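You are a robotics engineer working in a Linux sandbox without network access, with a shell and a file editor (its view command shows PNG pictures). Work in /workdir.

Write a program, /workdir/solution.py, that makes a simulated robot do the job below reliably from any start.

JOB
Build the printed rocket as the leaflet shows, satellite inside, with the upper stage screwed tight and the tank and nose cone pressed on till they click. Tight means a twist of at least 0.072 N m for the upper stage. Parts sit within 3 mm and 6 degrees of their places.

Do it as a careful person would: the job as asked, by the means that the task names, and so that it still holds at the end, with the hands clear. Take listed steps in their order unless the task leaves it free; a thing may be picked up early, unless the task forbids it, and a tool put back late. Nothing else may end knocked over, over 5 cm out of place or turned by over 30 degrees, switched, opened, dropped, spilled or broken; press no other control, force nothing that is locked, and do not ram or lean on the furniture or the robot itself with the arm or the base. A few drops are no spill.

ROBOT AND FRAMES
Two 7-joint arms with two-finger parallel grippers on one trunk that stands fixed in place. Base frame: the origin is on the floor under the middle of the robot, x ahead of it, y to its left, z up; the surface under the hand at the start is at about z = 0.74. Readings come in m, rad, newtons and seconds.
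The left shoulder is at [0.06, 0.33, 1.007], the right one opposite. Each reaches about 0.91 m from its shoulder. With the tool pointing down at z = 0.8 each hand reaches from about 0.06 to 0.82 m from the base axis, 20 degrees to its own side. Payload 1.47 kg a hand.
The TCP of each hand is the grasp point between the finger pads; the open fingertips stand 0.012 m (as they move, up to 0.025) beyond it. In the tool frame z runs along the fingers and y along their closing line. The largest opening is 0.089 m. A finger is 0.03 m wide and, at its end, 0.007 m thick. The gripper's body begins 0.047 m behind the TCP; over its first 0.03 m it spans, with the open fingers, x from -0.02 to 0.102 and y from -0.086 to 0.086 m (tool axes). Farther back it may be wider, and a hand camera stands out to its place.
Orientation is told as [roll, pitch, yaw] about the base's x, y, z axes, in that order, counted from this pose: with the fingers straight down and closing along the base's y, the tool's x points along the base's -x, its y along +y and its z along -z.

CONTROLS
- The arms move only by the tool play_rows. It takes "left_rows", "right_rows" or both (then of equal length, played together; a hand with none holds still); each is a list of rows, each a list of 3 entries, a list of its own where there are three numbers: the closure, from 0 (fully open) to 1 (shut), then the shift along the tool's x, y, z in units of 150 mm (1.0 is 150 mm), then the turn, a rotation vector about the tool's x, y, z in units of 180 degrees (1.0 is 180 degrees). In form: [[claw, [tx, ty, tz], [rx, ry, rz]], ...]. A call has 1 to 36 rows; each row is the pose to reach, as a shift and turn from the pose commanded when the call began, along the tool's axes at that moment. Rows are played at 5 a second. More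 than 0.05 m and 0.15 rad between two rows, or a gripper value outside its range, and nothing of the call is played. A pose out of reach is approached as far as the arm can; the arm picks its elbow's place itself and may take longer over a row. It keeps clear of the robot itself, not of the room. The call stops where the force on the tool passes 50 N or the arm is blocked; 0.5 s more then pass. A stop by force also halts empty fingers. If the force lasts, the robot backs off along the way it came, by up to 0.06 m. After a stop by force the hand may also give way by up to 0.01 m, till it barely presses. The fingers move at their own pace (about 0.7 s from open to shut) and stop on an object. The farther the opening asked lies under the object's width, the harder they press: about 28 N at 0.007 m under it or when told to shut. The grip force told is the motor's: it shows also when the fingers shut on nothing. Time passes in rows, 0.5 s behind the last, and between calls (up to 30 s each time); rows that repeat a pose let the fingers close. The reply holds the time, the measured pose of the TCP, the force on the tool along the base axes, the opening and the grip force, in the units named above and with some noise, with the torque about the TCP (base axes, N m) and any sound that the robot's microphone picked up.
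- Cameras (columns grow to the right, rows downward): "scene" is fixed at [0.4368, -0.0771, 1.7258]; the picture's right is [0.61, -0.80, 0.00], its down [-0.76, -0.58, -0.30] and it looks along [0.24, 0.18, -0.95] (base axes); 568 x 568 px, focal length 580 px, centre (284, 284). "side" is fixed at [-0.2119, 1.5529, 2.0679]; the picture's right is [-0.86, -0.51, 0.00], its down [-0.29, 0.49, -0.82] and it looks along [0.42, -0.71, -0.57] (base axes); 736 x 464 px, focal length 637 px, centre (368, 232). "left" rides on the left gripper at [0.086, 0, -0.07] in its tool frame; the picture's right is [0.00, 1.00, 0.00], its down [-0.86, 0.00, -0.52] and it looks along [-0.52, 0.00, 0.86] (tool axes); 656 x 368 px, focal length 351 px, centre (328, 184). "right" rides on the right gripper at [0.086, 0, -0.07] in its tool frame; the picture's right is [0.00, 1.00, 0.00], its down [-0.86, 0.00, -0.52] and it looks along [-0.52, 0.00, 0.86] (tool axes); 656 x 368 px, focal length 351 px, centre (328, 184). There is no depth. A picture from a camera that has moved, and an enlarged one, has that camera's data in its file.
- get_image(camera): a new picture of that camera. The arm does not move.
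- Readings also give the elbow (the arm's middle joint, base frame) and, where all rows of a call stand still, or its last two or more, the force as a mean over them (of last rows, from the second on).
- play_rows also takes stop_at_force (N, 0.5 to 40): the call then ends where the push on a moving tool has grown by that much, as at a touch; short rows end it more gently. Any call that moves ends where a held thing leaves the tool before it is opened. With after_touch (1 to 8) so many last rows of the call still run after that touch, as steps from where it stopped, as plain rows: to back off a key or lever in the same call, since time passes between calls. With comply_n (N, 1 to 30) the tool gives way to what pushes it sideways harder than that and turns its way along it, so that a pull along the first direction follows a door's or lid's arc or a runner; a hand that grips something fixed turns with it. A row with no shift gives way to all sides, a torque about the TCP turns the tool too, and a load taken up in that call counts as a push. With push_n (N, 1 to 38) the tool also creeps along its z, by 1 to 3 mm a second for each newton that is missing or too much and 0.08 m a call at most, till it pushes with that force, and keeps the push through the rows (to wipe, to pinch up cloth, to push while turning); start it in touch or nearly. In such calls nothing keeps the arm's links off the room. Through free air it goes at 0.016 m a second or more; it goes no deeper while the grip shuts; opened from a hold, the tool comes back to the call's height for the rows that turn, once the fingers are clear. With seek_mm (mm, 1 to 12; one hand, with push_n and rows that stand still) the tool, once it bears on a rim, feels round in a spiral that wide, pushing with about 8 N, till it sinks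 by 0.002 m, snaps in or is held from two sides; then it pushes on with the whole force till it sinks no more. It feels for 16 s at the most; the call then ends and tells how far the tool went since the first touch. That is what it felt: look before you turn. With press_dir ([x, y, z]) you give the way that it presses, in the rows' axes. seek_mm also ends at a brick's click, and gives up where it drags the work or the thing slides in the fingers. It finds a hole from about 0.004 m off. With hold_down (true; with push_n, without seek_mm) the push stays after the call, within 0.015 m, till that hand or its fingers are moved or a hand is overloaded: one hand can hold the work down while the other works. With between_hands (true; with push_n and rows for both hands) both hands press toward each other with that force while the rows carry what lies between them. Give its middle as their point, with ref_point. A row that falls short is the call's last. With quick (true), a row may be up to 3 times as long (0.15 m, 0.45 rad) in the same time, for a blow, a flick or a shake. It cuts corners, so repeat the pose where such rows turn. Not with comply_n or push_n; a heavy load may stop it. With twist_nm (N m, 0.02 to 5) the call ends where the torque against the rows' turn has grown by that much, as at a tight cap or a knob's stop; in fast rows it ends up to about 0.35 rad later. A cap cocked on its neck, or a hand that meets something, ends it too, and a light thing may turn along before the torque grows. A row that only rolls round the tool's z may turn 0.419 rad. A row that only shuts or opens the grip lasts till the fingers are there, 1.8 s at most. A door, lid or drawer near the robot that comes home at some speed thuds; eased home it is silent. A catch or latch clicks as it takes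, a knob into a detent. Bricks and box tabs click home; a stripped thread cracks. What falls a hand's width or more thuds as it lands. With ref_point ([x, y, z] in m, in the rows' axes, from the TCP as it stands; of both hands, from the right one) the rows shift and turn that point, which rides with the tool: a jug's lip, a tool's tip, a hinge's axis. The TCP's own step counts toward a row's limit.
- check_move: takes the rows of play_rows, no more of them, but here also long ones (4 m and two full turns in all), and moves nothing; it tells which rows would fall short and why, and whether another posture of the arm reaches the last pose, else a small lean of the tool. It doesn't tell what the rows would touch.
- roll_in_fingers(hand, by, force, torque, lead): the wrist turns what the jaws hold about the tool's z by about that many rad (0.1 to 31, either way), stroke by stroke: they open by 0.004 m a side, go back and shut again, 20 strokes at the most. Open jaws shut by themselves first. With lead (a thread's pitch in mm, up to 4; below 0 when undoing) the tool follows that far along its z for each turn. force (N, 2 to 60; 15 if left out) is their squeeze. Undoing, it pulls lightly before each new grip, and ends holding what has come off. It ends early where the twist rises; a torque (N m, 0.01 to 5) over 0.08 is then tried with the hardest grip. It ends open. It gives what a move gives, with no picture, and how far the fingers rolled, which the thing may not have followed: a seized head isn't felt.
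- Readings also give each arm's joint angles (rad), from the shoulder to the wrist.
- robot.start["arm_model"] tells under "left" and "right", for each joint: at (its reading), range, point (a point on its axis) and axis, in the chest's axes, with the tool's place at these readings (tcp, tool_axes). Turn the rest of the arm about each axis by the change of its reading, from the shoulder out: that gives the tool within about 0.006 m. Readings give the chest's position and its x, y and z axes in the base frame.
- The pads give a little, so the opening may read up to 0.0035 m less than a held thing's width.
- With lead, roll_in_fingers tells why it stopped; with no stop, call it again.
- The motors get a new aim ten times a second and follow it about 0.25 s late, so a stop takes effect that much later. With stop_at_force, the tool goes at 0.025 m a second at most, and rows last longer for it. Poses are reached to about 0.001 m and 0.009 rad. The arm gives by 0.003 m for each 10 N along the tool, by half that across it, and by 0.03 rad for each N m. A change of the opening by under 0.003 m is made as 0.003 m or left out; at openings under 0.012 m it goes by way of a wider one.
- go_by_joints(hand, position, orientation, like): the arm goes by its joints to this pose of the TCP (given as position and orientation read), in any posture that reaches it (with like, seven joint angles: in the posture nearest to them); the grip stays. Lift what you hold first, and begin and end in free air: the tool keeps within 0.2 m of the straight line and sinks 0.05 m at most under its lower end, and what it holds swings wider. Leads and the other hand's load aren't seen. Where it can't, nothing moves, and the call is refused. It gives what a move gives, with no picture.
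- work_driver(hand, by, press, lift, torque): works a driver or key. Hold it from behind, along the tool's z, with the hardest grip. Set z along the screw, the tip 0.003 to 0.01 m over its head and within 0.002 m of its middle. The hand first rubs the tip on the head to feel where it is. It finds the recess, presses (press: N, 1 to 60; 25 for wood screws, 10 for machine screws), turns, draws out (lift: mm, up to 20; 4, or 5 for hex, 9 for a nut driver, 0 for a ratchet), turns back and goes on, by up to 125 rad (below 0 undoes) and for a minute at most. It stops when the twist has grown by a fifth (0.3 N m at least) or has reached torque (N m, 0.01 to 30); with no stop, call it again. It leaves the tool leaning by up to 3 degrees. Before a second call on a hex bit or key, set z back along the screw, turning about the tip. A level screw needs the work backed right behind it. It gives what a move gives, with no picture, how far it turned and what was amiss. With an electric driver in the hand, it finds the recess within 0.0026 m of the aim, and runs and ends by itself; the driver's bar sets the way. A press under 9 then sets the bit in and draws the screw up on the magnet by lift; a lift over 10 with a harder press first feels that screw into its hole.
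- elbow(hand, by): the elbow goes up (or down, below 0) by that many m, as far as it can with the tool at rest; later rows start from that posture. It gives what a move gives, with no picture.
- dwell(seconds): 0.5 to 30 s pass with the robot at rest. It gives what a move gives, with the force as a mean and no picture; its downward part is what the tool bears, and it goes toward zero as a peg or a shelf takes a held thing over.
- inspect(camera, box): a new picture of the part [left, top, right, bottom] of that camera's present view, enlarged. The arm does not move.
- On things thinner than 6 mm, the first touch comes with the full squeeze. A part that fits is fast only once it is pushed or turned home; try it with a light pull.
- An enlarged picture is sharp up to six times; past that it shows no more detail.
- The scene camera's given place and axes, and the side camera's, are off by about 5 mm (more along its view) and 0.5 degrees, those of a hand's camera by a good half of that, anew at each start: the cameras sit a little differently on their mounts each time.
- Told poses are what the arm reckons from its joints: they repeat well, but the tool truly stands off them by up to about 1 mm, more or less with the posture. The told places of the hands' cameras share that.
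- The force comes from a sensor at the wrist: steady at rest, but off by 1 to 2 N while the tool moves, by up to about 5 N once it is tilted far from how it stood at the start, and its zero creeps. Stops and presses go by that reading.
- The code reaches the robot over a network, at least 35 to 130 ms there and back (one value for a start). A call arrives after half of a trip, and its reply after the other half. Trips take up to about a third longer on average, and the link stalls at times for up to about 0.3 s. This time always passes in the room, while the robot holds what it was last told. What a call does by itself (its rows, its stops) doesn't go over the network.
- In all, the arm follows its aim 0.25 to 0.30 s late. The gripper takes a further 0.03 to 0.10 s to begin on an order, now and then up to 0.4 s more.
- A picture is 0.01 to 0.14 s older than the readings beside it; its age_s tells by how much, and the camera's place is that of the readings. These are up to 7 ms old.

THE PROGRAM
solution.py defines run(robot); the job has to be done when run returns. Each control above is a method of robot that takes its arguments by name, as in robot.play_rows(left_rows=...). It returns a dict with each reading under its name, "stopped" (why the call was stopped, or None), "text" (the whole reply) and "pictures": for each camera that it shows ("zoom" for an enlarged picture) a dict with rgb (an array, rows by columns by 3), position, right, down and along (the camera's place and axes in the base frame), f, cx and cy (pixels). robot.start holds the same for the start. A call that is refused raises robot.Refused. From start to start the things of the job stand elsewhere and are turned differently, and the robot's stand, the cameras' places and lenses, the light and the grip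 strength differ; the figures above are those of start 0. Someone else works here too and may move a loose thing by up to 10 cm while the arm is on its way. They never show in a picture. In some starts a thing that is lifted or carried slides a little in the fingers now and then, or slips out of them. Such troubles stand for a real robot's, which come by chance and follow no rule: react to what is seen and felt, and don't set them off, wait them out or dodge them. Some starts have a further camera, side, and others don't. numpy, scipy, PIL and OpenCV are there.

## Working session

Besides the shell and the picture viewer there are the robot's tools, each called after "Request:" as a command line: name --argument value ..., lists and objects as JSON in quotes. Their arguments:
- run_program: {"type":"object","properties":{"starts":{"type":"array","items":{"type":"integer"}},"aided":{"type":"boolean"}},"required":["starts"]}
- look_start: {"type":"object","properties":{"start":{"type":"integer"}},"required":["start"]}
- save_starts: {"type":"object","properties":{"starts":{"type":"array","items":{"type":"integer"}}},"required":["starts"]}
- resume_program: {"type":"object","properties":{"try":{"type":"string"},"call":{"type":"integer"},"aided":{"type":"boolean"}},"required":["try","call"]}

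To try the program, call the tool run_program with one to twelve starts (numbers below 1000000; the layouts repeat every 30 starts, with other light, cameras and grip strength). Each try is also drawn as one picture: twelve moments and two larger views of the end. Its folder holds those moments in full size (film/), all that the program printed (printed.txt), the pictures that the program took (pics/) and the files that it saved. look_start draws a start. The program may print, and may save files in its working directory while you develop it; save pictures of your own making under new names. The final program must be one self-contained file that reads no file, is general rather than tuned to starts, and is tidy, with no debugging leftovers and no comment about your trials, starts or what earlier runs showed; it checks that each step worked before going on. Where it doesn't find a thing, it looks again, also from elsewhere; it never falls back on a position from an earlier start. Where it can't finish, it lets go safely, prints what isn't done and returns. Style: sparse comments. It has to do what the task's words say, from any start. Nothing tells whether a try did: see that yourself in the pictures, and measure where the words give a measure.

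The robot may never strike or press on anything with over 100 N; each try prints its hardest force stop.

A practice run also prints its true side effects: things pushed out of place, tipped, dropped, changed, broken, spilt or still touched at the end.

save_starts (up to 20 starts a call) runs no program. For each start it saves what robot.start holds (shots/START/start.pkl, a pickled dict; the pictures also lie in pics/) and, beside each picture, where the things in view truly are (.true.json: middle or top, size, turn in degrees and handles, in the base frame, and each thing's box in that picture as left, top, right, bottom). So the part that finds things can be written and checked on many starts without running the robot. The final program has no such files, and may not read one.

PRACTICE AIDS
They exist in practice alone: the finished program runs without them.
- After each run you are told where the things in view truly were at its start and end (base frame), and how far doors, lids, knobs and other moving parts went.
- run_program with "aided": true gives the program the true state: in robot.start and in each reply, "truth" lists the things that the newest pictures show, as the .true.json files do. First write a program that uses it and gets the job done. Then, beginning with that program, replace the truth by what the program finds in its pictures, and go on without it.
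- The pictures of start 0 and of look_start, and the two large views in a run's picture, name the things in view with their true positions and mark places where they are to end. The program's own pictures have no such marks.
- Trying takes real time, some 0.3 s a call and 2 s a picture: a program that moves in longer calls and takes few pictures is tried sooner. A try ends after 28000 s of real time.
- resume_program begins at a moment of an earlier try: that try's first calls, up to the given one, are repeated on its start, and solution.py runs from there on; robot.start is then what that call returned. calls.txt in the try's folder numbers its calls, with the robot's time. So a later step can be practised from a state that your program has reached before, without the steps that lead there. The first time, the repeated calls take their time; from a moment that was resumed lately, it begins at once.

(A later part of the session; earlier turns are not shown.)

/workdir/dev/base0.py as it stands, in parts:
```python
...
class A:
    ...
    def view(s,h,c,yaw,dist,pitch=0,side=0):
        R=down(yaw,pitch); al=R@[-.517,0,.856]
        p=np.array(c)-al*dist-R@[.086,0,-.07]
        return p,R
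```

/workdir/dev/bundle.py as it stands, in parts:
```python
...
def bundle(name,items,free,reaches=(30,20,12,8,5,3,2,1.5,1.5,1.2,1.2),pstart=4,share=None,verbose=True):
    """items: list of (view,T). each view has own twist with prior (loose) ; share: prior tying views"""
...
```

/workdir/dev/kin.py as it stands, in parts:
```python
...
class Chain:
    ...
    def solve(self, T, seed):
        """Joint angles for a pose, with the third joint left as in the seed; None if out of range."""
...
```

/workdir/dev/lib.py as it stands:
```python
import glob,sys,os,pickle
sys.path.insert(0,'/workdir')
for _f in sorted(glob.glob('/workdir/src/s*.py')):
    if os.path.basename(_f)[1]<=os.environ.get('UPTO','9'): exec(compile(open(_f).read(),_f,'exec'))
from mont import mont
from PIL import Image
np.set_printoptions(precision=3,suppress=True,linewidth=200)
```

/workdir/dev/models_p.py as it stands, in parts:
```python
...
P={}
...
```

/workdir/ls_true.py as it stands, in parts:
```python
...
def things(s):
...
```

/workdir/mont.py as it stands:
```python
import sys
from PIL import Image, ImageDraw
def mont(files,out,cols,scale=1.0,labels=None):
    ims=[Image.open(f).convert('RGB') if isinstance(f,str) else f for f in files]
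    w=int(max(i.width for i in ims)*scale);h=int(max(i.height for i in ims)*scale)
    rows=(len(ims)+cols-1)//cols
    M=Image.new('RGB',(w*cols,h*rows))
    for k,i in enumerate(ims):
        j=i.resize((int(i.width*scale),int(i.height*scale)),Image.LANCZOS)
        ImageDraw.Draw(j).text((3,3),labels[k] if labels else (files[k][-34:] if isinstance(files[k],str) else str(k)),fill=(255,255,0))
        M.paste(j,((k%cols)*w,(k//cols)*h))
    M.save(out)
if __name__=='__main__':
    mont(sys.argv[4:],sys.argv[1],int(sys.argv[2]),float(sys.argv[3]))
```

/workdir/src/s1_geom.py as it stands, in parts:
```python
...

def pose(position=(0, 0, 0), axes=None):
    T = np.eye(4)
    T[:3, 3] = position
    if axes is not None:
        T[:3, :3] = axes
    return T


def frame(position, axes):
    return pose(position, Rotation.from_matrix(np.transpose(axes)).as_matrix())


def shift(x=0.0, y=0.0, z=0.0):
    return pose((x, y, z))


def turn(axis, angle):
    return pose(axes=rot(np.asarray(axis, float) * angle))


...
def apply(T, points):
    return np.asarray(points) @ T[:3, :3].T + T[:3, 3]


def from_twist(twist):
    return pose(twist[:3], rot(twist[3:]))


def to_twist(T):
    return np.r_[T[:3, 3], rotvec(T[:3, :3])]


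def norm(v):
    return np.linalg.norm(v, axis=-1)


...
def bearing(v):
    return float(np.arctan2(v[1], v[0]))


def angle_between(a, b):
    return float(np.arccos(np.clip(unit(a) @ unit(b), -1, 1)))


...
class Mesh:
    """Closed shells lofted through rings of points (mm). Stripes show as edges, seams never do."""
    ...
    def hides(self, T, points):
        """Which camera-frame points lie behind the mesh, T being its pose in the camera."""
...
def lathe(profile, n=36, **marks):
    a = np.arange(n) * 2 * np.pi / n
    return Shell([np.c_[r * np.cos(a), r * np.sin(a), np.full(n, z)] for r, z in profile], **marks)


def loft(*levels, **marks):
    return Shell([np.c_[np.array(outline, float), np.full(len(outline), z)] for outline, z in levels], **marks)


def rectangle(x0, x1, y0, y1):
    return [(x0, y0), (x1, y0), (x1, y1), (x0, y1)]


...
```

View /workdir/v/b.png

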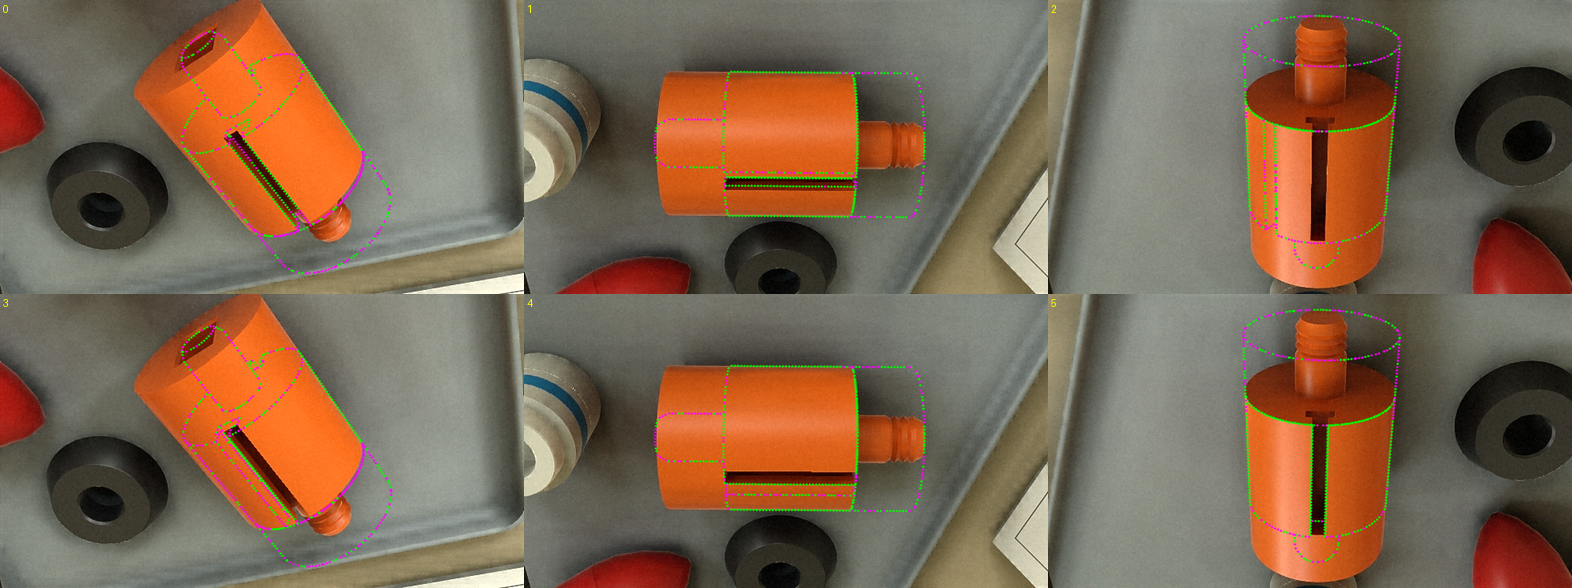

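```bash
cd /workdir && cat > src/s2_parts.py <<'EOF'
# ---------------------------------------------------------------- the kit

def slotted(*angles):
    """Cross-section of a 48 mm body with T-slots."""
    outline, gap, span = [], np.arcsin(2.35 / 24), 2 * np.pi / len(angles)
    slot = np.array([18.9 - 2.35j, 18.9 - 4.35j, 15 - 4.35j, 15 + 4.35j, 18.9 + 4.35j, 18.9 + 2.35j])
    arc = 24 * np.exp(1j * np.linspace(gap, span - gap, 40 // len(angles)))
    for angle in angles:
        outline.extend(np.r_[slot, arc] * np.exp(1j * angle * DEG))
    return np.c_[np.real(outline), np.imag(outline)]


def rail(back, z0, z1):
    """A T-rail with a tapered lower end."""
    def tee(x0, x1, head):
        return [(x0, -head), (x1, -head), (x1, -2), (back + 9.7, -2), (back + 9.7, 2), (x1, 2), (x1, head), (x0, head)]
    full = tee(back, back + 3.2, 4)
    return loft((tee(back + 0.8, back + 2.4, 2.8), z0), (full, z0 + 3), (full, z1))


def rounded(half_x, half_y, radius):
    arc = np.linspace(0, np.pi / 2, 6)
    return [(sx * (half_x - radius) + radius * np.cos(a), sy * (half_y - radius) + radius * np.sin(a))
            for k, (sx, sy) in enumerate([(1, 1), (-1, 1), (-1, -1), (1, -1)]) for a in arc + k * np.pi / 2]


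# A way to grip: a point of the part (mm) that lies `depth` behind the fingertips, the width
# there, and the tool's spins about the part's z and pitches about the closing line (degrees).
Hold = namedtuple('Hold', 'point depth width spins pitches')
ALL_ROUND, FROM_TOP, FROM_SIDE = range(0, 360, 10), (0, -8, 8, -16, 16, -26, 26), range(-70, -190, -11)


class Kind:
    """A sort of thing. `period` is the turn about its z after which it looks the same, 0 if round."""

    def __init__(self, name, mesh, colours, period, rests=(), holds=(), passes=()):
        self.name, self.mesh, self.colours, self.period = name, mesh, colours, period
        self.rests = [turn(EY, tilt * DEG) @ turn(EZ, spin * DEG) for tilt, spin in ((0, 0), *rests)]
        self.holds, self.passes = holds, passes


STAND = Kind('stand', Mesh(
    lathe([(65, 0), (65, 10.5), (63.5, 12)], n=60), loft((slotted(45, 135, 225, 315), 27), (slotted(45, 135, 225, 315), 74)),
    loft((rectangle(-10, 10, -6, 6), 74), (rectangle(-10, 10, -6, 6), 84), (rectangle(-8.5, 8.5, -4.5, 4.5), 86))),
    ('black', 'white'), np.pi, holds=[Hold((0, 0, 60), 17, 48, (0, 90, 180, 270), FROM_TOP)])
FIN = Kind('fin', Mesh(
    Shell([np.array([(x, y, z) for x, z in [(9.7, 0), (47, 0), (47, 14.5), (19, 41), (9.7, 45)]]) for y in (2, -2)]),
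    rail(0, 0, 45)),
    ('red',), 2 * np.pi, rests=[(90, 87), (90, -87), (-90, 0)],
    holds=[Hold((27, 0, 30), 14, 4, (0,), (0, -8, 8))],
    passes=[Hold((23.5, 0, 4), 2, 47, (90, 270), (-90,)), Hold((32, 0, 1), 12, 4, (0, 180), (-90,))])
BOOSTER = Kind('booster', Mesh(
    lathe([(10, 0), (10, 10), (10, 16), (10, 68), (7, 76), (2, 82)], n=24, stripes=(1, 2)), rail(-19.65, 36, 75)),
    ('white',), 2 * np.pi, rests=[(90, 62), (90, -62)],
    holds=[Hold((7, 0, 62), 12, 20, (0,), FROM_TOP)], passes=[Hold((0, 0, 18), 7, 20, ALL_ROUND, FROM_SIDE)])
TANK = Kind('tank', Mesh(
    lathe([(24, 0), (24, 20)], seams=(1,)), loft((slotted(0, 180), 20), (slotted(0, 180), 60), seams=(0,)),
    lathe([(8, 60), (8, 81), (6.4, 84)], n=24)),
    ('orange',), np.pi, rests=[(90, 0)],
    holds=[Hold((0, 0, 44), 14, 48, ALL_ROUND, FROM_TOP)], passes=[Hold((0, 0, 20), 10, 48, ALL_ROUND, FROM_SIDE)])
COLLAR = Kind('collar', Mesh(
    lathe([(8.35, 0), (24, 0), (18.65, 12), (9.2, 12), (8.35, 11.2), (8.35, 0.1)])),
    ('black',), 0, rests=[(180, 0)],
    holds=[Hold((0, 0, 1), 0.5, 48, ALL_ROUND, FROM_TOP[:5])], passes=[Hold((0, 0, 0), 7, 48, ALL_ROUND, (180,))])
UPPER = Kind('upper stage', Mesh(
    lathe([(19, 0), (19, 18), (19, 24.4), (19, 32), (15.4, 32), (15.4, 39.2), (14.6, 40), (9.2, 40), (8.35, 39.2),
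           (8.35, 28)], stripes=(1, 2))),
    ('white', 'blue'), 0, rests=[(90, 0), (180, 0)],
    holds=[Hold((0, 0, 24), 10, 38, ALL_ROUND, (0,))], passes=[Hold((0, 0, 10), 8, 38, ALL_ROUND, FROM_SIDE)])
SATELLITE = Kind('satellite', Mesh(
    lathe([(8, 0), (8, 9), (8, 16.5), (8, 19.5), (5, 22.5), (0.3, 24)], n=24, stripes=(1, 2))),
    ('yellow', 'blue'), 0, rests=[(90, 0)],
    holds=[Hold((0, 0, 17), 5, 16, ALL_ROUND, FROM_TOP[:3])], passes=[Hold((0, 0, -7), 6, 16, ALL_ROUND, (-90,))])
CONE = Kind('nose cone', Mesh(
    lathe([(15.9, 20), (15.9, 0.8), (16.7, 0), (19, 0), (19, 26), (17.3, 35.9), (13.5, 45), (6.8, 54.8), (0.85, 59)])),
    ('red',), 0, rests=[(90, 0), (101, 0), (112, 0)],
    holds=[Hold((0, 0, 20), 9, 38, ALL_ROUND, FROM_TOP)], passes=[Hold((0, 0, 12), 8, 38, ALL_ROUND, FROM_SIDE)])
TRAY = Kind('tray', Mesh(loft((rounded(118, 108, 12), 0), (rounded(120, 110, 14), 14))), ('grey',), np.pi)
KIT = {FIN: 4, TANK: 1, BOOSTER: 2, COLLAR: 1, UPPER: 1, SATELLITE: 1, CONE: 1}
TRAY_FLOOR = 4 * MM


class Thing:
    def __init__(self, kind, T, quality=0.0):
        self.kind, self.mesh, self.T, self.quality = kind, kind.mesh, T, quality

    @property
    def middle(self):
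        return apply(self.T, self.mesh.middle)

    @property
    def tilt(self):
        return angle_between(self.T[:3, 2], EZ)
EOF
cat > src/s3_vision.py <<'EOF'
# ---------------------------------------------------------------- vision

def ramp(x, low, high):
    return np.clip((x - low) / (high - low), 0, 1)


class View:
    """A picture with its camera. `blockers` are (mesh, pose) pairs that may hide things."""

    def __init__(self, picture, correction=np.eye(4), blockers=()):
        self.T = frame(picture['position'], [picture[k] for k in ('right', 'down', 'along')]) @ correction
        self.f, self.centre = float(picture['f']), np.array([picture['cx'], picture['cy']]) - 0.5
        self.rgb = np.asarray(picture['rgb'], np.float32) + 4
        self.size = np.array(self.rgb.shape[1::-1])
        self.tone = cv2.GaussianBlur(np.sqrt(self.rgb), (0, 0), 0.9)
        self.grain = np.median(norm(self.tone[:, 2:] - self.tone[:, :-2])) / 2
        self.blockers = list(blockers)

    @cached_property
    def colours(self):
        """How much each pixel looks like each colour of the kit."""
        r, g, b = np.log(cv2.GaussianBlur(self.rgb, (0, 0), 0.7)).transpose(2, 0, 1)
        light, warmth = b - np.median(b), r - b - np.percentile(r - b, 65)
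        plain = ramp(np.abs(r - b - 0.2), 0.7, 0.5)
        return {'red': ramp(r - g, 0.5, 0.8) * ramp(g - b, 0.7, 0.45),
                'orange': ramp(r - g, 0.4, 0.6) * ramp(g - b, 0.45, 0.7),
                'yellow': ramp(r - g, 0.6, 0.45) * ramp(g - b, 0.7, 1.0),
                'blue': ramp(b - r, 0.3, 0.6),
                'white': ramp(light, 0.05, 0.3) * plain,
                'black': ramp(light, -0.4, -0.7) * plain,
                'grey': ramp(warmth, -0.15, -0.3) * ramp(np.abs(light + 0.15), 0.6, 0.4)}

    def stain(self, kind):
        return np.max([self.colours[c] for c in kind.colours], axis=0).astype(np.float32)

    def pixels(self, local):
        return local[..., :2] / np.maximum(local[..., 2:], 0.005) * self.f + self.centre

    def project(self, points):
        return self.pixels(apply(inv(self.T), points))

    def shows(self, px, margin=3):
        return ((px > margin) & (px < self.size - 1 - margin)).all(axis=-1)

    def scale(self, point):
        """Pixels per metre at a point."""
        return self.f / max(0.02, apply(inv(self.T), point)[2])

    def ground(self, px, z):
        ray = self.T[:3, :3] @ np.r_[(px - self.centre) / self.f, 1]
        return self.T[:3, 3] + ray * (z - self.T[2, 3]) / min(ray[2], -1e-3)

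    def silhouette(self, mesh, T):
        return cv2.convexHull(self.project(apply(T, mesh.vertices)).astype(np.float32))[:, 0]

    def outline(self, mesh, T, count, others=()):
        """Visible edge points of a mesh (in its own frame) and their normals in the picture."""
        M = inv(self.T) @ T
        edges = mesh.outline(inv(M)[:3, 3])
        a, b = self.pixels(apply(M, mesh.vertices))[edges.T]
        length = norm(b - a) + 1e-9
        ends = np.cumsum(length)
        s = (np.arange(count) + 0.5) * ends[-1] / count
        k = np.searchsorted(ends, s)
        t = ((ends[k] - s) / length[k])[:, None]
        points = mesh.vertices[edges[k, 0]] * t + mesh.vertices[edges[k, 1]] * (1 - t)
        normals = (b - a)[k, ::-1] * (-1, 1) / length[k, None]
        local = apply(M, points)
        seen = self.shows(self.pixels(local)) & (local[:, 2] > 0.02)
        for other, U in [(mesh, T), *self.blockers, *others]:
            seen[seen] = ~other.hides(inv(self.T) @ U, local[seen])
        return points[seen], normals[seen]

    def edges(self, px, normals, reach):
        """Distance along each normal to the nearest clear edge, and how clear that edge is."""
        s = np.arange(-int(2 * reach) - 3, int(2 * reach) + 4)
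        grid, along = px[:, None] + s[:, None] * normals[:, None], normals[:, None, ::-1] * (-1, 1)
        profile = np.mean([cv2.remap(self.tone, (grid + o * along).astype(np.float32), None, cv2.INTER_LINEAR,
                                     borderMode=cv2.BORDER_REPLICATE) for o in range(-2, 3)], axis=0)
        slope = norm(profile[:, 2:] - profile[:, :-2]) / 2
        left, mid, right, s = slope[:, :-2], slope[:, 1:-1], slope[:, 2:], s[2:-2]
        clear = ramp(mid, 1.5 * self.grain, 1.5 * self.grain + 0.25) * (mid >= right) * (mid > left)
        best = np.arange(len(px)), (clear * np.exp(-0.5 * (s / reach) ** 2)).argmax(axis=1)
        between = 0.5 * (left - right)[best] / np.minimum((left - 2 * mid + right)[best], -1e-6)
        return s[best[1]] + np.clip(between, -0.5, 0.5), clear[best]


def support(view, mesh, T, others=(), tolerance=0.25 * MM):
    """The share of a mesh's visible edges that the picture bears out."""
    points, normals = view.outline(mesh, T, 400, others)
    if len(points) < 25:
        return 0.0
    slack = max(0.7, tolerance * view.scale(apply(T, mesh.middle)))
    offset, clear = view.edges(view.project(apply(T, points)), normals, slack)
    return float(np.mean(ramp(clear, 0, 0.6) * np.exp(-0.5 * (offset / slack) ** 2)))


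def fit(view, mesh, T, spread, axes=np.eye(3), others=(), reach=3 * MM, expected=None):
    """Refines a pose on the picture's edges.

    `spread` tells how far the pose may be from the expected one: mm along and degrees about `axes`.
    """
    expected = T if expected is None else expected
    pivot = pose(apply(expected, mesh.middle), axes)
    stiffness = 1 / (np.asarray(spread) * np.repeat([MM, DEG], 3)) ** 2
    scale = view.scale(pivot[:3, 3])
    finest = max(1.0, 0.25 * MM * scale)
    for step in range(12):
        within = max(finest, reach * scale * 0.7 ** step)
        points, normals = view.outline(mesh, T, 500, others)
        if len(points) < 25:
            break
        M = inv(view.T) @ pivot
        arms = apply(inv(pivot) @ T, points)
        local = apply(M, arms)
        offset, clear = view.edges(view.pixels(local), normals, within)
        slope = np.c_[normals, -(normals * local[:, :2]).sum(1) / local[:, 2]] * view.f / local[:, 2:] @ M[:3, :3]
        J = np.c_[slope, np.cross(arms, slope)]
        weight = clear / (1 + (offset / (0.6 * within)) ** 2) / within ** 2
        drift = to_twist(inv(pivot) @ T @ inv(expected) @ pivot)
        change = np.linalg.solve(J.T @ (J * weight[:, None]) + np.diag(stiffness),
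                                 J.T @ (weight * offset) - stiffness * drift)
        T = pivot @ from_twist(change) @ inv(pivot) @ T
    return T


def match(view, kind, poses, reach, others=(), stain=None):
    """Slides each pose across the picture; returns (score, pose) pairs, the best first."""
    mesh, middle = kind.mesh, apply(poses[0], kind.mesh.middle)
    cell = max(0.8 * MM, mesh.radius / 32)
    zoom, half, play = 1 / (cell * view.scale(middle)), int(1.15 * mesh.radius / cell) + 4, int(reach / cell) + 1
    origin = view.project(middle)
    layers = np.dstack([view.tone, view.stain(kind) if stain is None else stain])
    layers = cv2.GaussianBlur(layers, (0, 0), 0.5 / zoom) if zoom < 0.6 else layers
    window = cv2.warpAffine(layers, np.c_[np.eye(2) * zoom, half + play - origin * zoom],
                            (2 * (half + play) + 1,) * 2, borderMode=cv2.BORDER_REPLICATE)
    dy, dx = np.gradient(window[..., :3], axis=(0, 1))
    bent = ((dx + 1j * dy) ** 2).sum(axis=2)
    bent /= np.abs(bent) + 0.04
    features = np.dstack([cv2.GaussianBlur(np.dstack([bent.real, bent.imag]), (0, 0), 1.3), window[..., 3]])
    found = []
    for T in poses:
        points, normals = view.outline(mesh, T, 200, others)
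        if len(points) < 15:
            continue
        template = np.zeros((2 * half + 1, 2 * half + 1, 3), np.float32)
        u, v = np.clip(np.round((view.project(apply(T, points)) - origin) * zoom + half), 0, 2 * half).astype(int).T
        wanted = (normals @ (1, 1j)) ** 2 / len(points)
        np.add.at(template[..., :2], (v, u), np.c_[wanted.real, wanted.imag])
        hull = np.round((view.silhouette(mesh, T) - origin) * zoom + half).astype(np.int32)
        inside = cv2.fillConvexPoly(np.zeros(template.shape[:2], np.float32), hull, 1)
        around = cv2.dilate(inside, np.ones((7, 7))) - inside
        template[..., 2] = 0.5 * (inside / max(1, inside.sum()) - around / max(1, around.sum()))
        _, score, _, place = cv2.minMaxLoc(cv2.matchTemplate(features.astype(np.float32), template, cv2.TM_CCORR))
        centre = apply(T, mesh.middle)
        moved = view.ground(view.project(centre) + (np.array(place) - play) / zoom, centre[2]) - centre
        found.append((score, pose(moved) @ T))
    return sorted(found, key=lambda f: -f[0])


def best_spin(view, mesh, T, angles, others=()):
    return max((T @ turn(EZ, a) for a in angles), key=lambda U: support(view, mesh, U, others, 0.6 * MM))


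def resting_poses(kind, point):
    """The ways in which a thing can rest with its middle over a point of the floor."""
    for rest in kind.rests:
        if abs(rest[2, 2]) > 0.99 and kind in (STAND, TANK) or abs(rest[2, 2]) > 0.99 and not kind.period:
            yaws = [0]
        else:
            yaws = np.arange(0, kind.period if kind is TRAY else 2 * np.pi, (4 if kind is TRAY else 12) * DEG)
        lowest, middle = apply(rest, kind.mesh.vertices)[:, 2].min(), apply(rest, kind.mesh.middle)
        for yaw in yaws:
            yield pose(point) @ turn(EZ, yaw) @ pose(-np.r_[middle[:2], lowest]) @ rest


def settle(view, kind, T, others=(), height=1.0):
    """Fits a resting thing from a close guess; `height` tells how well its level is known (mm)."""
    tilt = 0.3 if abs(T[2, 2]) > 0.995 else 4
    spread = (10, 10, height, tilt, tilt, 15)
    T = fit(view, kind.mesh, T, spread, others=others, reach=max(3 * MM, kind.mesh.radius / 20))
    if kind in (STAND, TANK):
        T = best_spin(view, kind.mesh, T, np.arange(-90, 90, 4) * DEG, others)
        T = fit(view, kind.mesh, T, spread, others=others, reach=1.5 * MM)
    return Thing(kind, T, support(view, kind.mesh, T, others))


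def detect(view, kinds, floor, wanted, known=()):
    """Finds things of these kinds around the points for which `wanted` holds."""
    free = np.ones(view.rgb.shape[:2], np.float32)
    others = [(thing.mesh, thing.T) for thing in known]
    for mesh, T in others + view.blockers:
        cv2.fillConvexPoly(free, np.round(view.silhouette(mesh, T)).astype(np.int32), 0)
    found = []
    for kind in kinds:
        stain, mesh = view.stain(kind) * free, kind.mesh
        left = stain.copy()
        scale = view.scale(view.ground(view.centre, TABLE))
        for _ in range(16):
            _, strength, _, px = cv2.minMaxLoc(cv2.blur(left, (int(0.5 * mesh.radius * scale) + 1,) * 2))
            if strength < 0.15:
                break
            point = view.ground(np.array(px), TABLE + mesh.middle[2])
            cv2.circle(left, px, int(0.8 * mesh.radius * scale), 0, -1)
            if not wanted(point):
                continue
            poses = list(resting_poses(kind, np.r_[point[:2], floor(point)]))
            for score, T in match(view, kind, poses, mesh.radius * 0.8, others, stain)[:1]:
                thing = settle(view, kind, T, others)
                thing.score = score
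                found.append(thing)
                cv2.fillConvexPoly(left, np.round(view.silhouette(mesh, thing.T)).astype(np.int32), 0)
    return found
EOF
cat >> dev/lib.py <<'EOF'
def overlay(view,items,up=1,others=(),crop=None):
    im=np.ascontiguousarray((255*np.clip((view.rgb-4)/255*1.2,0,1)**.7).astype('uint8'))
    im=cv2.resize(im,None,fx=up,fy=up,interpolation=cv2.INTER_CUBIC)
    for it in items:
        mesh,T=it[:2]
        pts,n=view.outline(mesh,T,400,others)
        if not len(pts): continue
        px=view.project(apply(T,pts)); slack=max(.7,.25*MM*view.scale(apply(T,mesh.middle)))
        off,clear=view.edges(px,n,slack)
        for p,o,c in zip(px,off,clear):
            cv2.circle(im,tuple(np.round(((p+.5)*up-.5)*16).astype(int)),9,(0,255,0) if abs(o)<slack and c>.2 else (255,0,255),-1,cv2.LINE_AA,4)
        if len(it)>2: cv2.putText(im,it[2],tuple((px.mean(0)*up).astype(int)),0,.4,(0,255,255))
    return Image.fromarray(im)
def rectify(v,T,ax,a,b,res=.1):
    A,B=np.meshgrid(np.arange(*a,res),np.arange(*b,res)); P=np.zeros(A.shape+(3,)); P[...,ax[0]]=A*MM; P[...,ax[1]]=B*MM
    im=cv2.remap(v.rgb,v.project(apply(T,P)).astype(np.float32),None,cv2.INTER_CUBIC); im=np.ascontiguousarray((255*np.clip(im/255.,0,1)**.6).astype('uint8'))
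    for x in range(int(a[0]),int(a[1]),5):
        u=int((x-a[0])/res); cv2.line(im,(u,0),(u,1000),(0,120,255),1); cv2.putText(im,str(x),(u,12),0,.35,(255,255,255))
    for x in range(int(b[0]),int(b[1]),5):
        u=int((x-b[0])/res); cv2.line(im,(0,u),(1000,u),(0,120,255),1); cv2.putText(im,str(x),(0,u),0,.35,(255,255,255))
    return Image.fromarray(im)
def show(T):
    return f"{np.round(T[:3,3]*1e3,2)} {np.round(Rotation.from_matrix(T[:3,:3]).as_euler('ZYZ' if T[2,2]<.99 else 'xyz',degrees=True),2)}"
EOF
cat > dev/m2.py <<'EOF'
from lib import *
import time
S=pickle.load(open('/workdir/runs/007_start1/shots.pkl','rb'))
S9=pickle.load(open('/workdir/runs/009_start1/shots.pkl','rb'))
out=[]
for i in range(3):
    v=View(S[f'tank{i}']); t=time.time()
    c=match(v,TANK,list(resting_poses(TANK,[.672,-.291,.744])),.02); t1=time.time()
    th=settle(v,TANK,c[0][1],height=3); print([round(x[0],2) for x in c[:4]],th.quality,show(th.T),t1-t,time.time()-t1)
    out.append(overlay(v,[(th.mesh,th.T)]))
    if i==0: r=rectify(v,th.T,(0,1),(-25,25),(-18,18))
    if i==1: r2=rectify(v,th.T@shift(x=.0239*np.sign(th.T[2,0])),(2,1),(5,70),(-18,18)); r3=rectify(v,th.T,(2,1),(50,90),(-12,12),.065)
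v=View(S9['stand']); c=match(v,STAND,[pose([.655,-.097,.74])@turn(EZ,-131*DEG)],.02); th=settle(v,STAND,c[0][1],height=3); print(th.quality,show(th.T))
a=bearing(v.T[:3,3]-th.T[:3,3])-bearing(th.T[:3,0])
out+=[r,r2,r3,overlay(v,[(th.mesh,th.T)]),rectify(v,th.T@turn(EZ,a),(1,2),(-70,10),(-5,40),.125)]
k=np.round((a-np.pi/4)/(np.pi/2))*np.pi/2+np.pi/4
out+=[rectify(v,th.T@turn(EZ,k)@shift(x=.0239),(1,2),(-20,20),(15,50))]
mont(out,'/workdir/v/b.png',3,1)
EOF
cd dev && python3 m2.py
```

```text
[0.97, 0.95, 0.71, 0.69] 0.9380926882135102 [ 629.74 -301.21  771.8 ] [18.36 90.18 71.61] 0.14693832397460938 0.15242552757263184
[1.0, 0.99, 0.79, 0.78] 0.8691968464049371 [ 633.93 -300.52  771.74] [18.31 89.99 57.97] 0.11956667900085449 0.14270877838134766
[0.79, 0.77, 0.73, 0.72] 0.7562396501128508 [ 636.31 -306.49  771.73] [ 18.35  90.44 -85.85] 0.11573100090026855 0.17010068893432617
0.5268802292906571 [652.28 -92.94 742.99] [ -0.19  -0.35 138.52]
```

View /workdir/v/b.png

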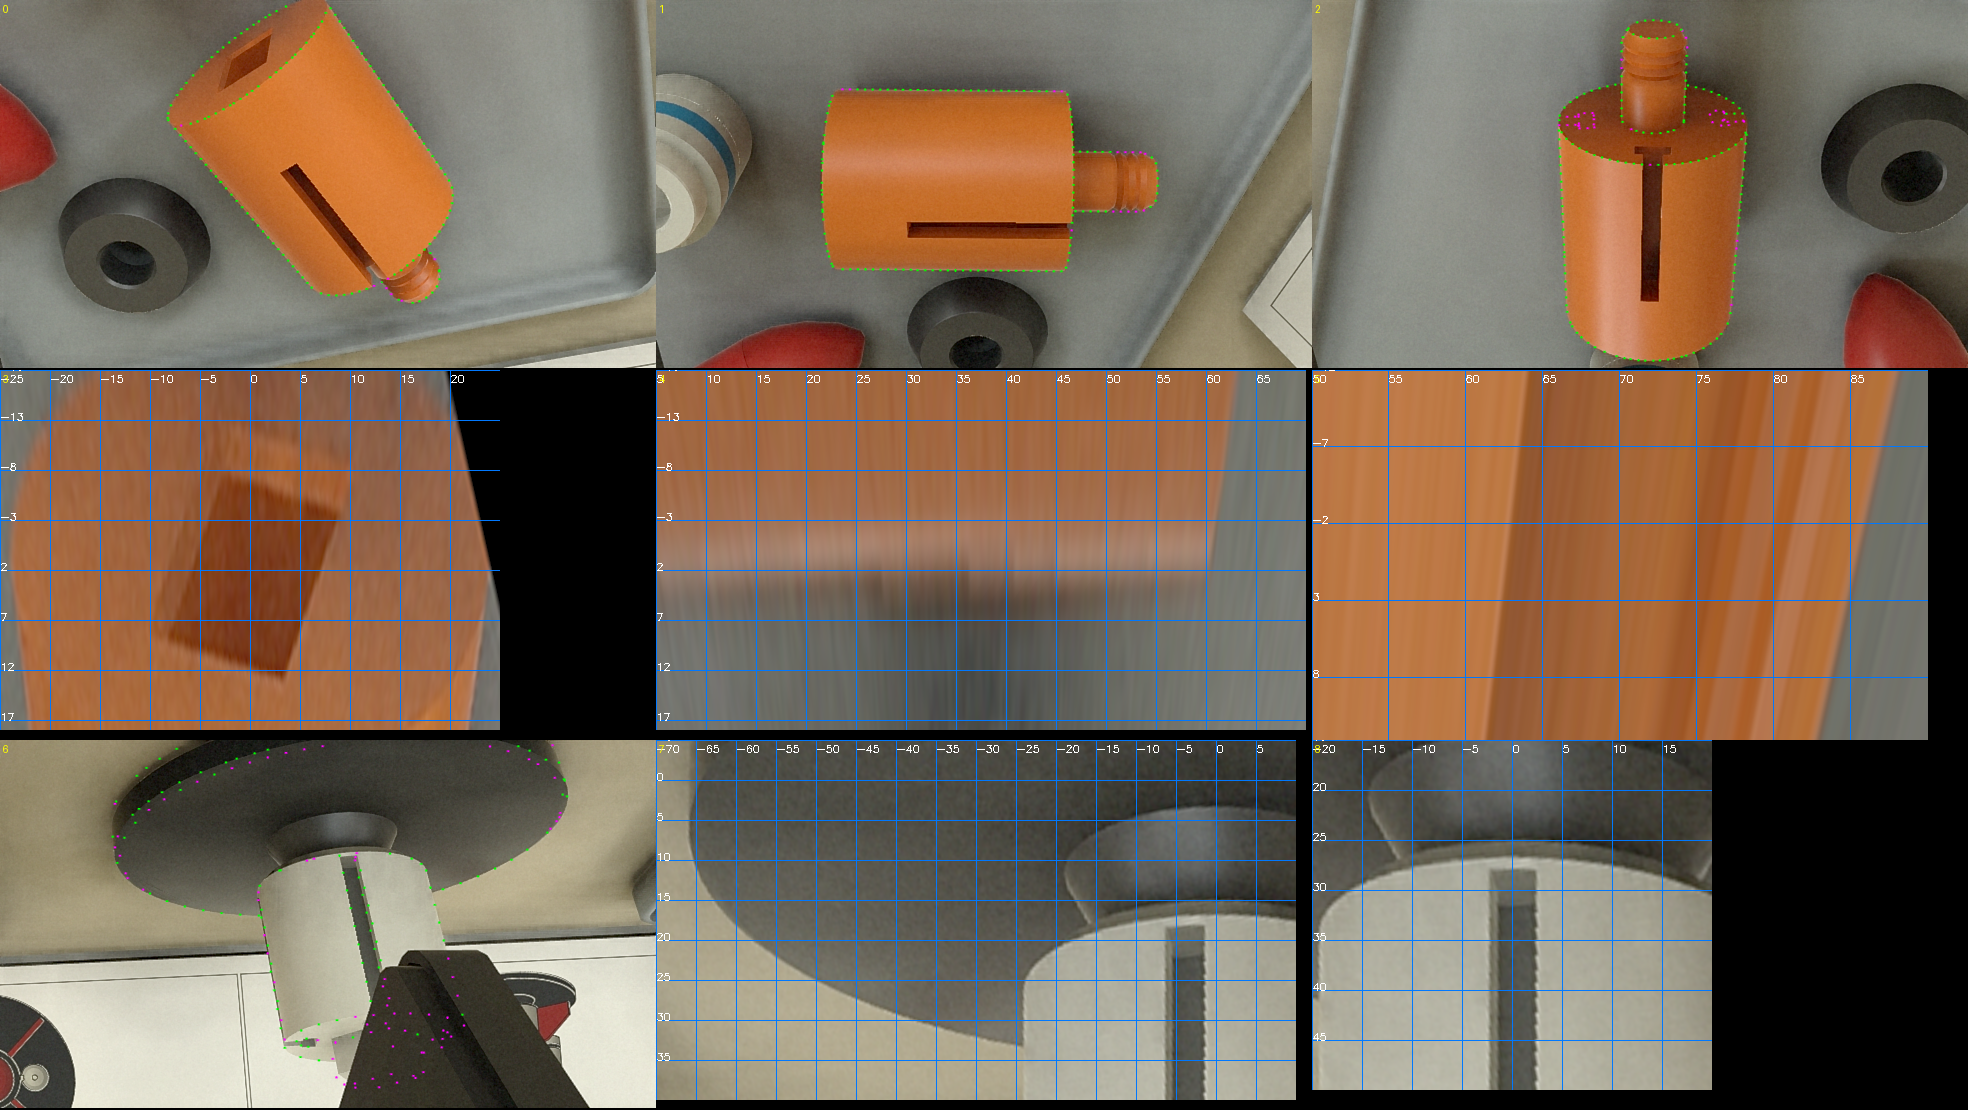

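```bash
cd /workdir && python3 - <<'EOF'
import re
p='src/s3_vision.py'; s=open(p).read()
s=s.replace('''    def outline(self, mesh, T, count, others=()):''','''    def outline(self, mesh, T, density, others=()):''')
s=s.replace('''        s = (np.arange(count) + 0.5) * ends[-1] / count
''','''        spacing = max(mesh.radius * self.scale(apply(T, mesh.middle)) / density, ends[-1] / 2000)
        s = np.arange(spacing / 2, ends[-1], spacing)
''')
s=s.replace('''def support(view, mesh, T, others=(), tolerance=0.25 * MM):
    """The share of a mesh's visible edges that the picture bears out."""
    points, normals = view.outline(mesh, T, 400, others)
    if len(points) < 25:
        return 0.0
''','''def agreement(view, mesh, T, others=(), tolerance=0.25 * MM):
    """For each visible edge point of a mesh, how well the picture bears it out (0 to 1)."""
    points, normals = view.outline(mesh, T, 45, others)
    if len(points) < 25:
        return np.zeros(25)
''')
s=s.replace("    return float(np.mean(ramp(clear, 0, 0.6) * np.exp(-0.5 * (offset / slack) ** 2)))","    return ramp(clear, 0, 0.6) * np.exp(-0.5 * (offset / slack) ** 2)")
s=s.replace("view.outline(mesh, T, 500, others)","view.outline(mesh, T, 50, others)").replace("view.outline(mesh, T, 200, others)","view.outline(mesh, T, 20, others)")
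s=s.replace("    return max((T @ turn(EZ, a) for a in angles), key=lambda U: support(view, mesh, U, others, 0.6 * MM))","    return max((T @ turn(EZ, a) for a in angles),\n               key=lambda U: (agreement(view, mesh, U, others, 0.6 * MM) - 0.4).sum())")
s=s.replace("support(view, kind.mesh, T, others))","agreement(view, kind.mesh, T, others).mean())")
open(p,'w').write(s)
p='dev/lib.py'; s=open(p).read()
s=s.replace("view.outline(mesh,T,400,others)","view.outline(mesh,T,45,others)")
open(p,'w').write(s)
EOF
cat > dev/m3.py <<'EOF'
import lib as L
from bundle import *
sys.path.insert(0,'/workdir'); from mont import mont
S=pickle.load(open('/workdir/runs/004_start0/shots.pkl','rb'))
S5=pickle.load(open('/workdir/runs/005_start0/shots.pkl','rb'))
S7=pickle.load(open('/workdir/runs/007_start1/shots.pkl','rb'))
S9=pickle.load(open('/workdir/runs/009_start1/shots.pkl','rb'))
def base(p):
    o=L.slotted(45,135,225,315)
    return L.Mesh(L.lathe([(p['R'],0),(p['R'],p['h'])],n=60),L.loft((o,p['z0']),(o,74)),L.loft((L.rectangle(-10,10,-6,6),74),(L.rectangle(-10,10,-6,6),84),(L.rectangle(-8.5,8.5,-4.5,4.5),86)))
MP.base=base; MP.P['base']=dict(R=65,h=9,z0=27)
items=[]
for D,k,c,y in [(S,'standfull0',[.598,.063,.74],34),(S,'standfull2',[.598,.063,.74],34),(S9,'stand',[.655,-.097,.74],-131),(S,'stand0',[.598,.063,.74],34)]:
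    v=L.View(D[k]); m=L.match(v,L.STAND,[L.pose(c)@L.turn(EZ,y*L.DEG)],.02); th=L.settle(v,L.STAND,m[0][1],height=3); print(k,th.quality,L.show(th.T)); items.append((View(D[k]),th.T))
ims,Ts=bundle('base',items,['R','h','z0'],reaches=(6,5,4,3,3,2,2,1.5,1.5,1.2,1,1),pstart=0)
def tk(p):
    o=L.slotted(0,180)
    return L.Mesh(L.lathe([(24,0),(24,p['z0'])],seams=(1,)),L.loft((o,p['z0']),(o,p['z1'])),L.lathe([(8,p['z1']),(8,p['z2']),(p['r2'],p['z3'])]))
MP.tk=tk; MP.P['tk']=dict(z0=20,z1=60,z2=81,r2=6.4,z3=84)
items=[]
for i in range(3):
    v=L.View(S7[f'tank{i}']); c=L.match(v,L.TANK,list(L.resting_poses(L.TANK,[.672,-.291,.744])),.02); th=L.settle(v,L.TANK,c[0][1],height=3); print(th.quality,L.show(th.T)); items.append((View(S7[f'tank{i}']),th.T))
    if i==1: r=L.rectify(v,th.T@L.turn(EZ,np.pi/2),(2,0),(55,90),(-12,12),.06); r=L.rectify(v,th.T,(2,1),(55,90),(-12,12),.06)
ims2,Ts=bundle('tk',items,list(MP.P['tk']),reaches=(6,5,4,3,3,2,2,1.5,1.5,1.2,1,1),pstart=0)
mont(ims+ims2+[r],'/workdir/v/b.png',3,1)
EOF
cd dev && python3 m3.py
```

```text
standfull0 0.6839935260170315 [595.66  63.51 741.14] [-0.04 -0.49 34.26]
standfull2 0.6935208692044725 [597.92  60.35 740.93] [ 0.22 -0.08 34.37]
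stand 0.5274340876542409 [652.13 -92.97 743.06] [ -0.18  -0.33 138.58]
stand0 0.7963329346056917 [595.78  63.57 740.91] [-0.   -0.39 34.28]
base R=64.86(0.04) h=10.92(0.07) z0=26.88(0.08)
   0.83 [595.55  63.51 740.87] [ 0.07 -0.33 34.26]
   0.81 [597.91  60.23 740.67] [ 0.06  0.03 34.38]
   0.69 [651.59 -93.1  743.34] [ -0.47  -0.08 138.65]
   0.91 [595.6   63.57 740.92] [ 0.07 -0.28 34.29]
0.8556856428186441 [ 629.72 -301.19  771.82] [18.37 90.19  6.92]
0.8220227865357328 [ 633.9  -300.48  771.78] [18.23 90.02 -0.1 ]
0.9129660074761983 [ 636.3  -306.51  771.72] [18.34 90.44 -0.65]
tk z0=20.10(0.08) z1=59.87(0.06) z2=79.93(0.31) r2=6.31(0.07) z3=83.83(0.09)
   0.83 [ 629.65 -301.14  772.04] [ 91.22  83.11 109.62]
   0.81 [ 633.97 -300.33  771.97] [-60.56  89.81 -42.27]
   0.87 [ 636.51 -306.45  771.94] [-127.91   89.21 -109.54]
```

View /workdir/v/b.png

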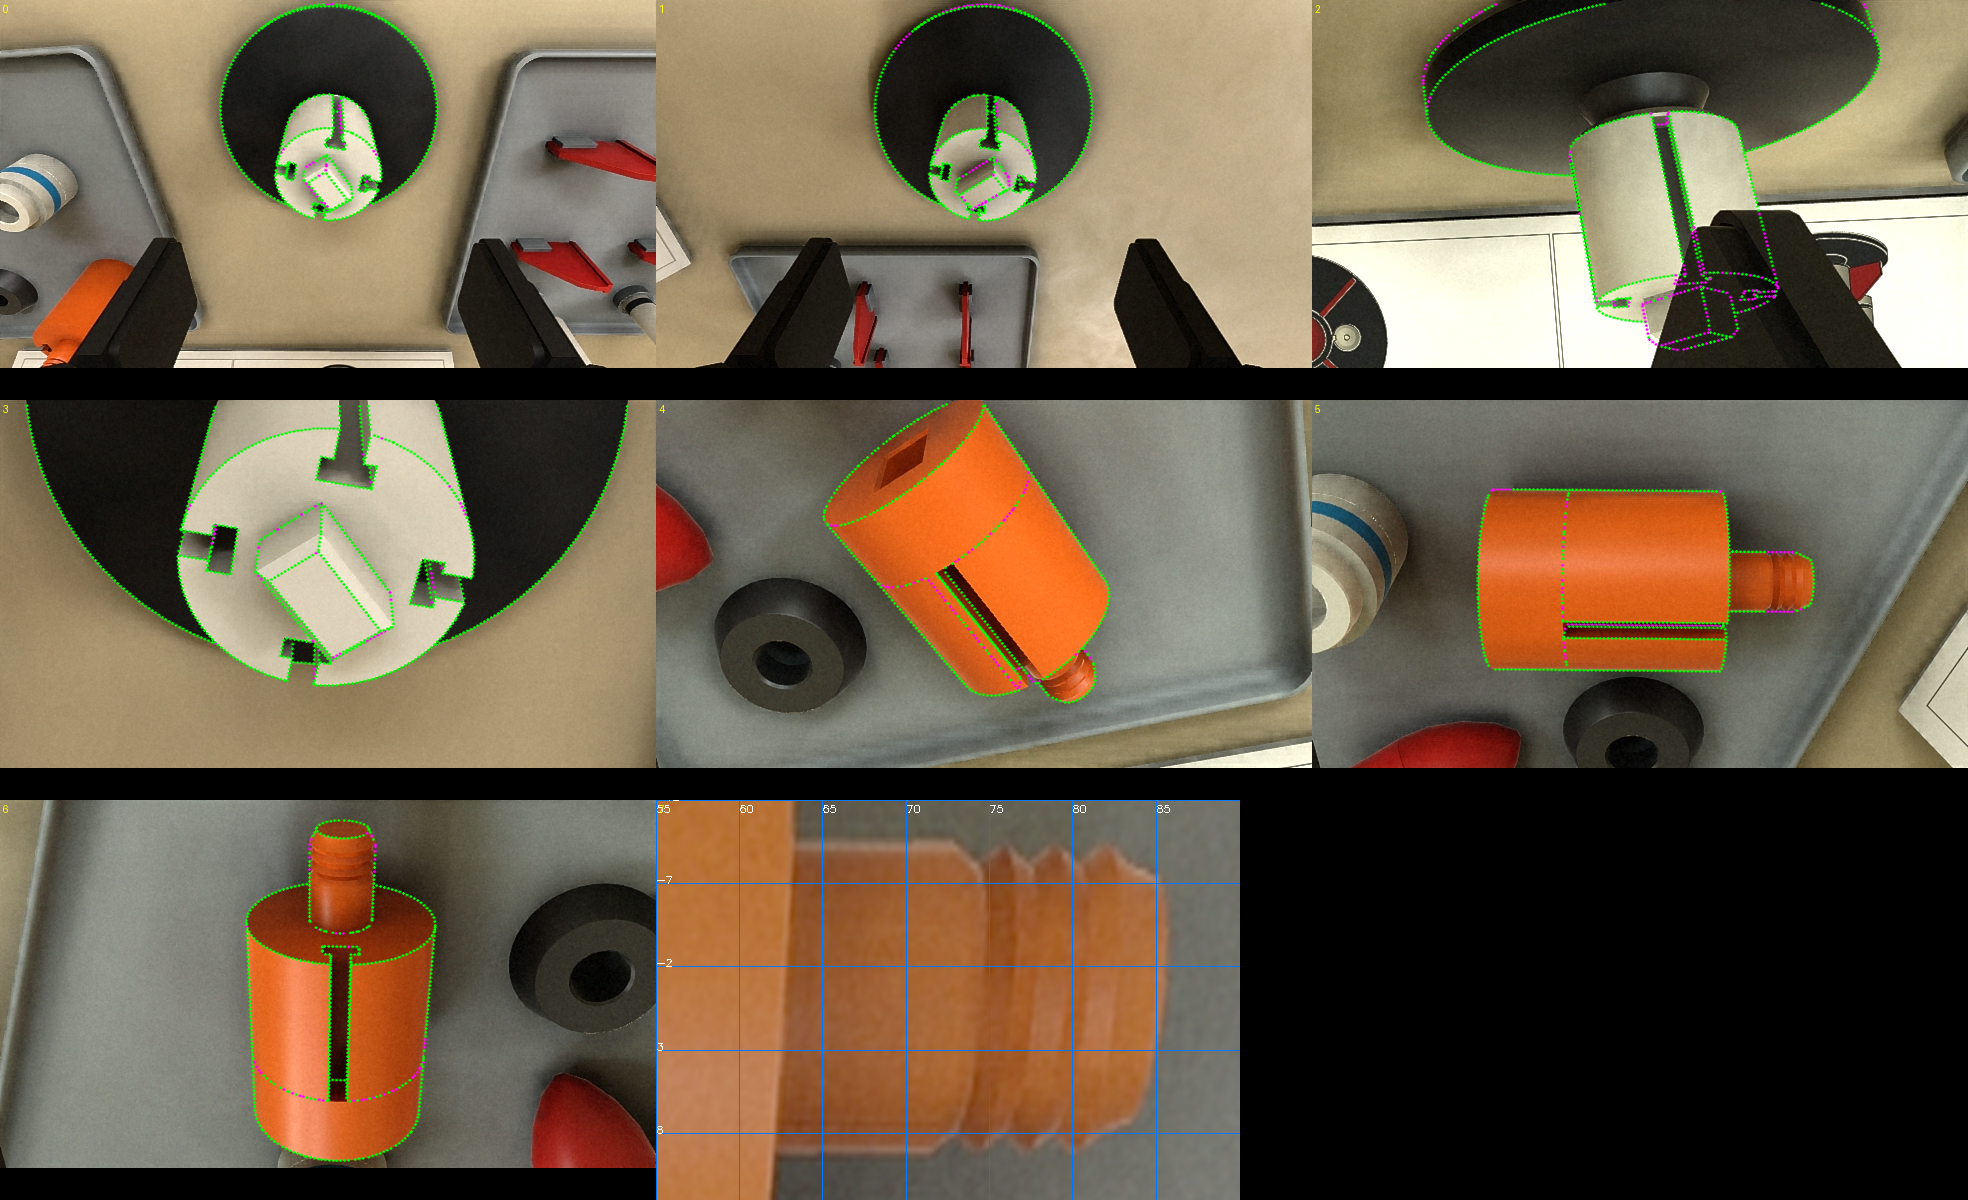

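```bash
cd /workdir && sed -i 's/lathe(\[(65, 0), (65, 10.5), (63.5, 12)\], n=60)/lathe([(60, 0), (64.9, 2), (64.9, 11)], n=60)/; s/(8, 81), (6.4, 84)/(8, 81), (6.3, 83.9)/' src/s2_parts.py && cat > dev/t_det.py <<'EOF'
from lib import *
import time,os
os.chdir('/workdir')
from ls_true import things
NAME={STAND:'rocket stand',FIN:'rocket fin',BOOSTER:'rocket booster',TANK:'fuel tank',COLLAR:'rocket collar',UPPER:'upper stage',SATELLITE:'model satellite',CONE:'nose cone',TRAY:'tray'}
out=[]
for s in map(int,sys.argv[1:]):
    d=pickle.load(open(f'shots/{s}/start.pkl','rb')); v=View(d['pictures']['scene']); tr=things(s)
    t=time.time()
    F=detect(v,[TRAY,STAND],lambda p:TABLE,lambda p:.3<p[0]<.8 and abs(p[1])<.5)
    F+=detect(v,list(KIT),lambda p:TABLE+.004,lambda p:.3<p[0]<.8 and abs(p[1])<.5)
    print('start',s,round(time.time()-t,1),'grain',v.grain)
    for k in NAME:
        row=[]
        for f in F:
            if f.kind is k:
                e=min([norm(f.middle[:2]-np.array(x['centre'][:2])) for x in tr if NAME[k] in x['name']]+[9])
                row.append(('*' if e<.02 else ' ')+f'{f.score:.2f}/{f.quality:.2f}'+(f'({e*1e3:.0f},{f.tilt/DEG:.0f})' if e<.02 else ''))
        print('  ',k.name,*row)
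    out.append(overlay(v,[(f.mesh,f.T,f.kind.name[:3]) for f in F if f.quality>.4 and f.score>.4],up=1.6))
mont(out,'v/a.png',2)
EOF
cd dev && python3 t_det.py 0 1 7 22
```

```text
start 0 10.9 grain 0.06290961
   stand *0.88/0.81(8,0)  0.24/0.11  0.30/0.11
   fin  0.73/0.35  0.73/0.28 *0.90/0.50(8,92) *0.89/0.53(7,92) *0.88/0.53(7,90) *0.86/0.49(10,98)  0.51/0.33
   booster
   tank *0.82/0.77(8,0)
   collar  0.39/0.36  0.65/0.43  0.25/0.34
   upper stage
   satellite *1.05/0.67(8,0)  0.45/0.00  0.37/0.00
   nose cone *1.13/0.71(9,88)  0.43/0.38  0.42/0.37  0.50/0.62  0.52/0.62  0.43/0.38  0.43/0.54  0.53/0.56
   tray *1.08/0.58(4,0) *1.17/0.57(3,1)  0.38/0.24
start 1 12.4 grain 0.03515315
   stand *0.81/0.83(16,1)  0.23/0.15  0.22/0.14  0.25/0.15  0.28/0.25
   fin  0.71/0.43 *0.93/0.46(16,89) *0.96/0.45(16,90)  0.48/0.48 *0.93/0.51(16,90) *0.86/0.56(18,0)  0.71/0.43  0.46/0.51  0.57/0.57
   booster
   tank *1.03/0.83(17,90)  0.23/0.40
   collar  0.17/0.17  0.54/0.43  0.14/0.24  0.91/0.93  0.40/0.31  0.32/0.40  0.25/0.19
   upper stage
   satellite *1.04/0.67(16,0)
   nose cone *1.17/0.86(17,94)  0.53/0.42  0.54/0.66  0.63/0.65  0.51/0.28  0.47/0.44  0.50/0.41  0.48/0.49  0.47/0.55  0.53/0.65
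   tray *0.93/0.56(10,1) *0.84/0.35(10,0)  0.54/0.25  0.38/0.27
start 7 8.7 grain 0.075193316
   stand *0.96/0.84(6,0)  0.36/0.29
   fin  0.66/0.40 *0.99/0.56(6,89) *0.99/0.56(4,90)  0.68/0.40 *1.05/0.70(4,89) *1.01/0.71(6,90)  0.56/0.26
   booster
   tank *0.89/0.78(7,1)
   collar  0.69/0.65  0.98/0.52 *1.21/0.87(10,180)  0.51/0.46  0.60/0.37  0.34/0.49  0.35/0.47  0.35/0.28  0.41/0.38  0.53/0.41  0.39/0.36  0.41/0.35  0.39/0.28  0.38/0.31
   upper stage  0.51/0.36
   satellite *0.97/0.65(7,0)
   nose cone *1.19/0.51(9,105)  0.46/0.45  0.48/0.45  0.52/0.59  0.53/0.53  0.53/0.58
   tray  1.10/0.63  1.15/0.56
start 22 13.7 grain 0.034782927
   stand  0.17/0.22  0.16/0.21  0.26/0.26  0.21/0.22 *0.75/0.82(12,1)  0.29/0.23  0.36/0.32  0.17/0.25
   fin  0.73/0.49  0.48/0.51 *0.87/0.49(12,90) *0.84/0.41(12,93) *0.87/0.47(13,91) *0.87/0.52(12,90)  0.73/0.49  0.57/0.40  0.54/0.38  0.63/0.68
   booster
   tank *0.86/0.77(12,0)
   collar  0.42/0.46  0.29/0.29  0.61/0.43  0.37/0.26  0.33/0.43  0.35/0.35
   upper stage
   satellite *1.07/0.71(12,0)
   nose cone *1.22/0.72(12,110)  0.63/0.62  0.44/0.58  0.57/0.44  0.54/0.45  0.46/0.58  0.53/0.46  0.53/0.55
   tray  1.13/0.80 *0.67/0.78(14,1)
```

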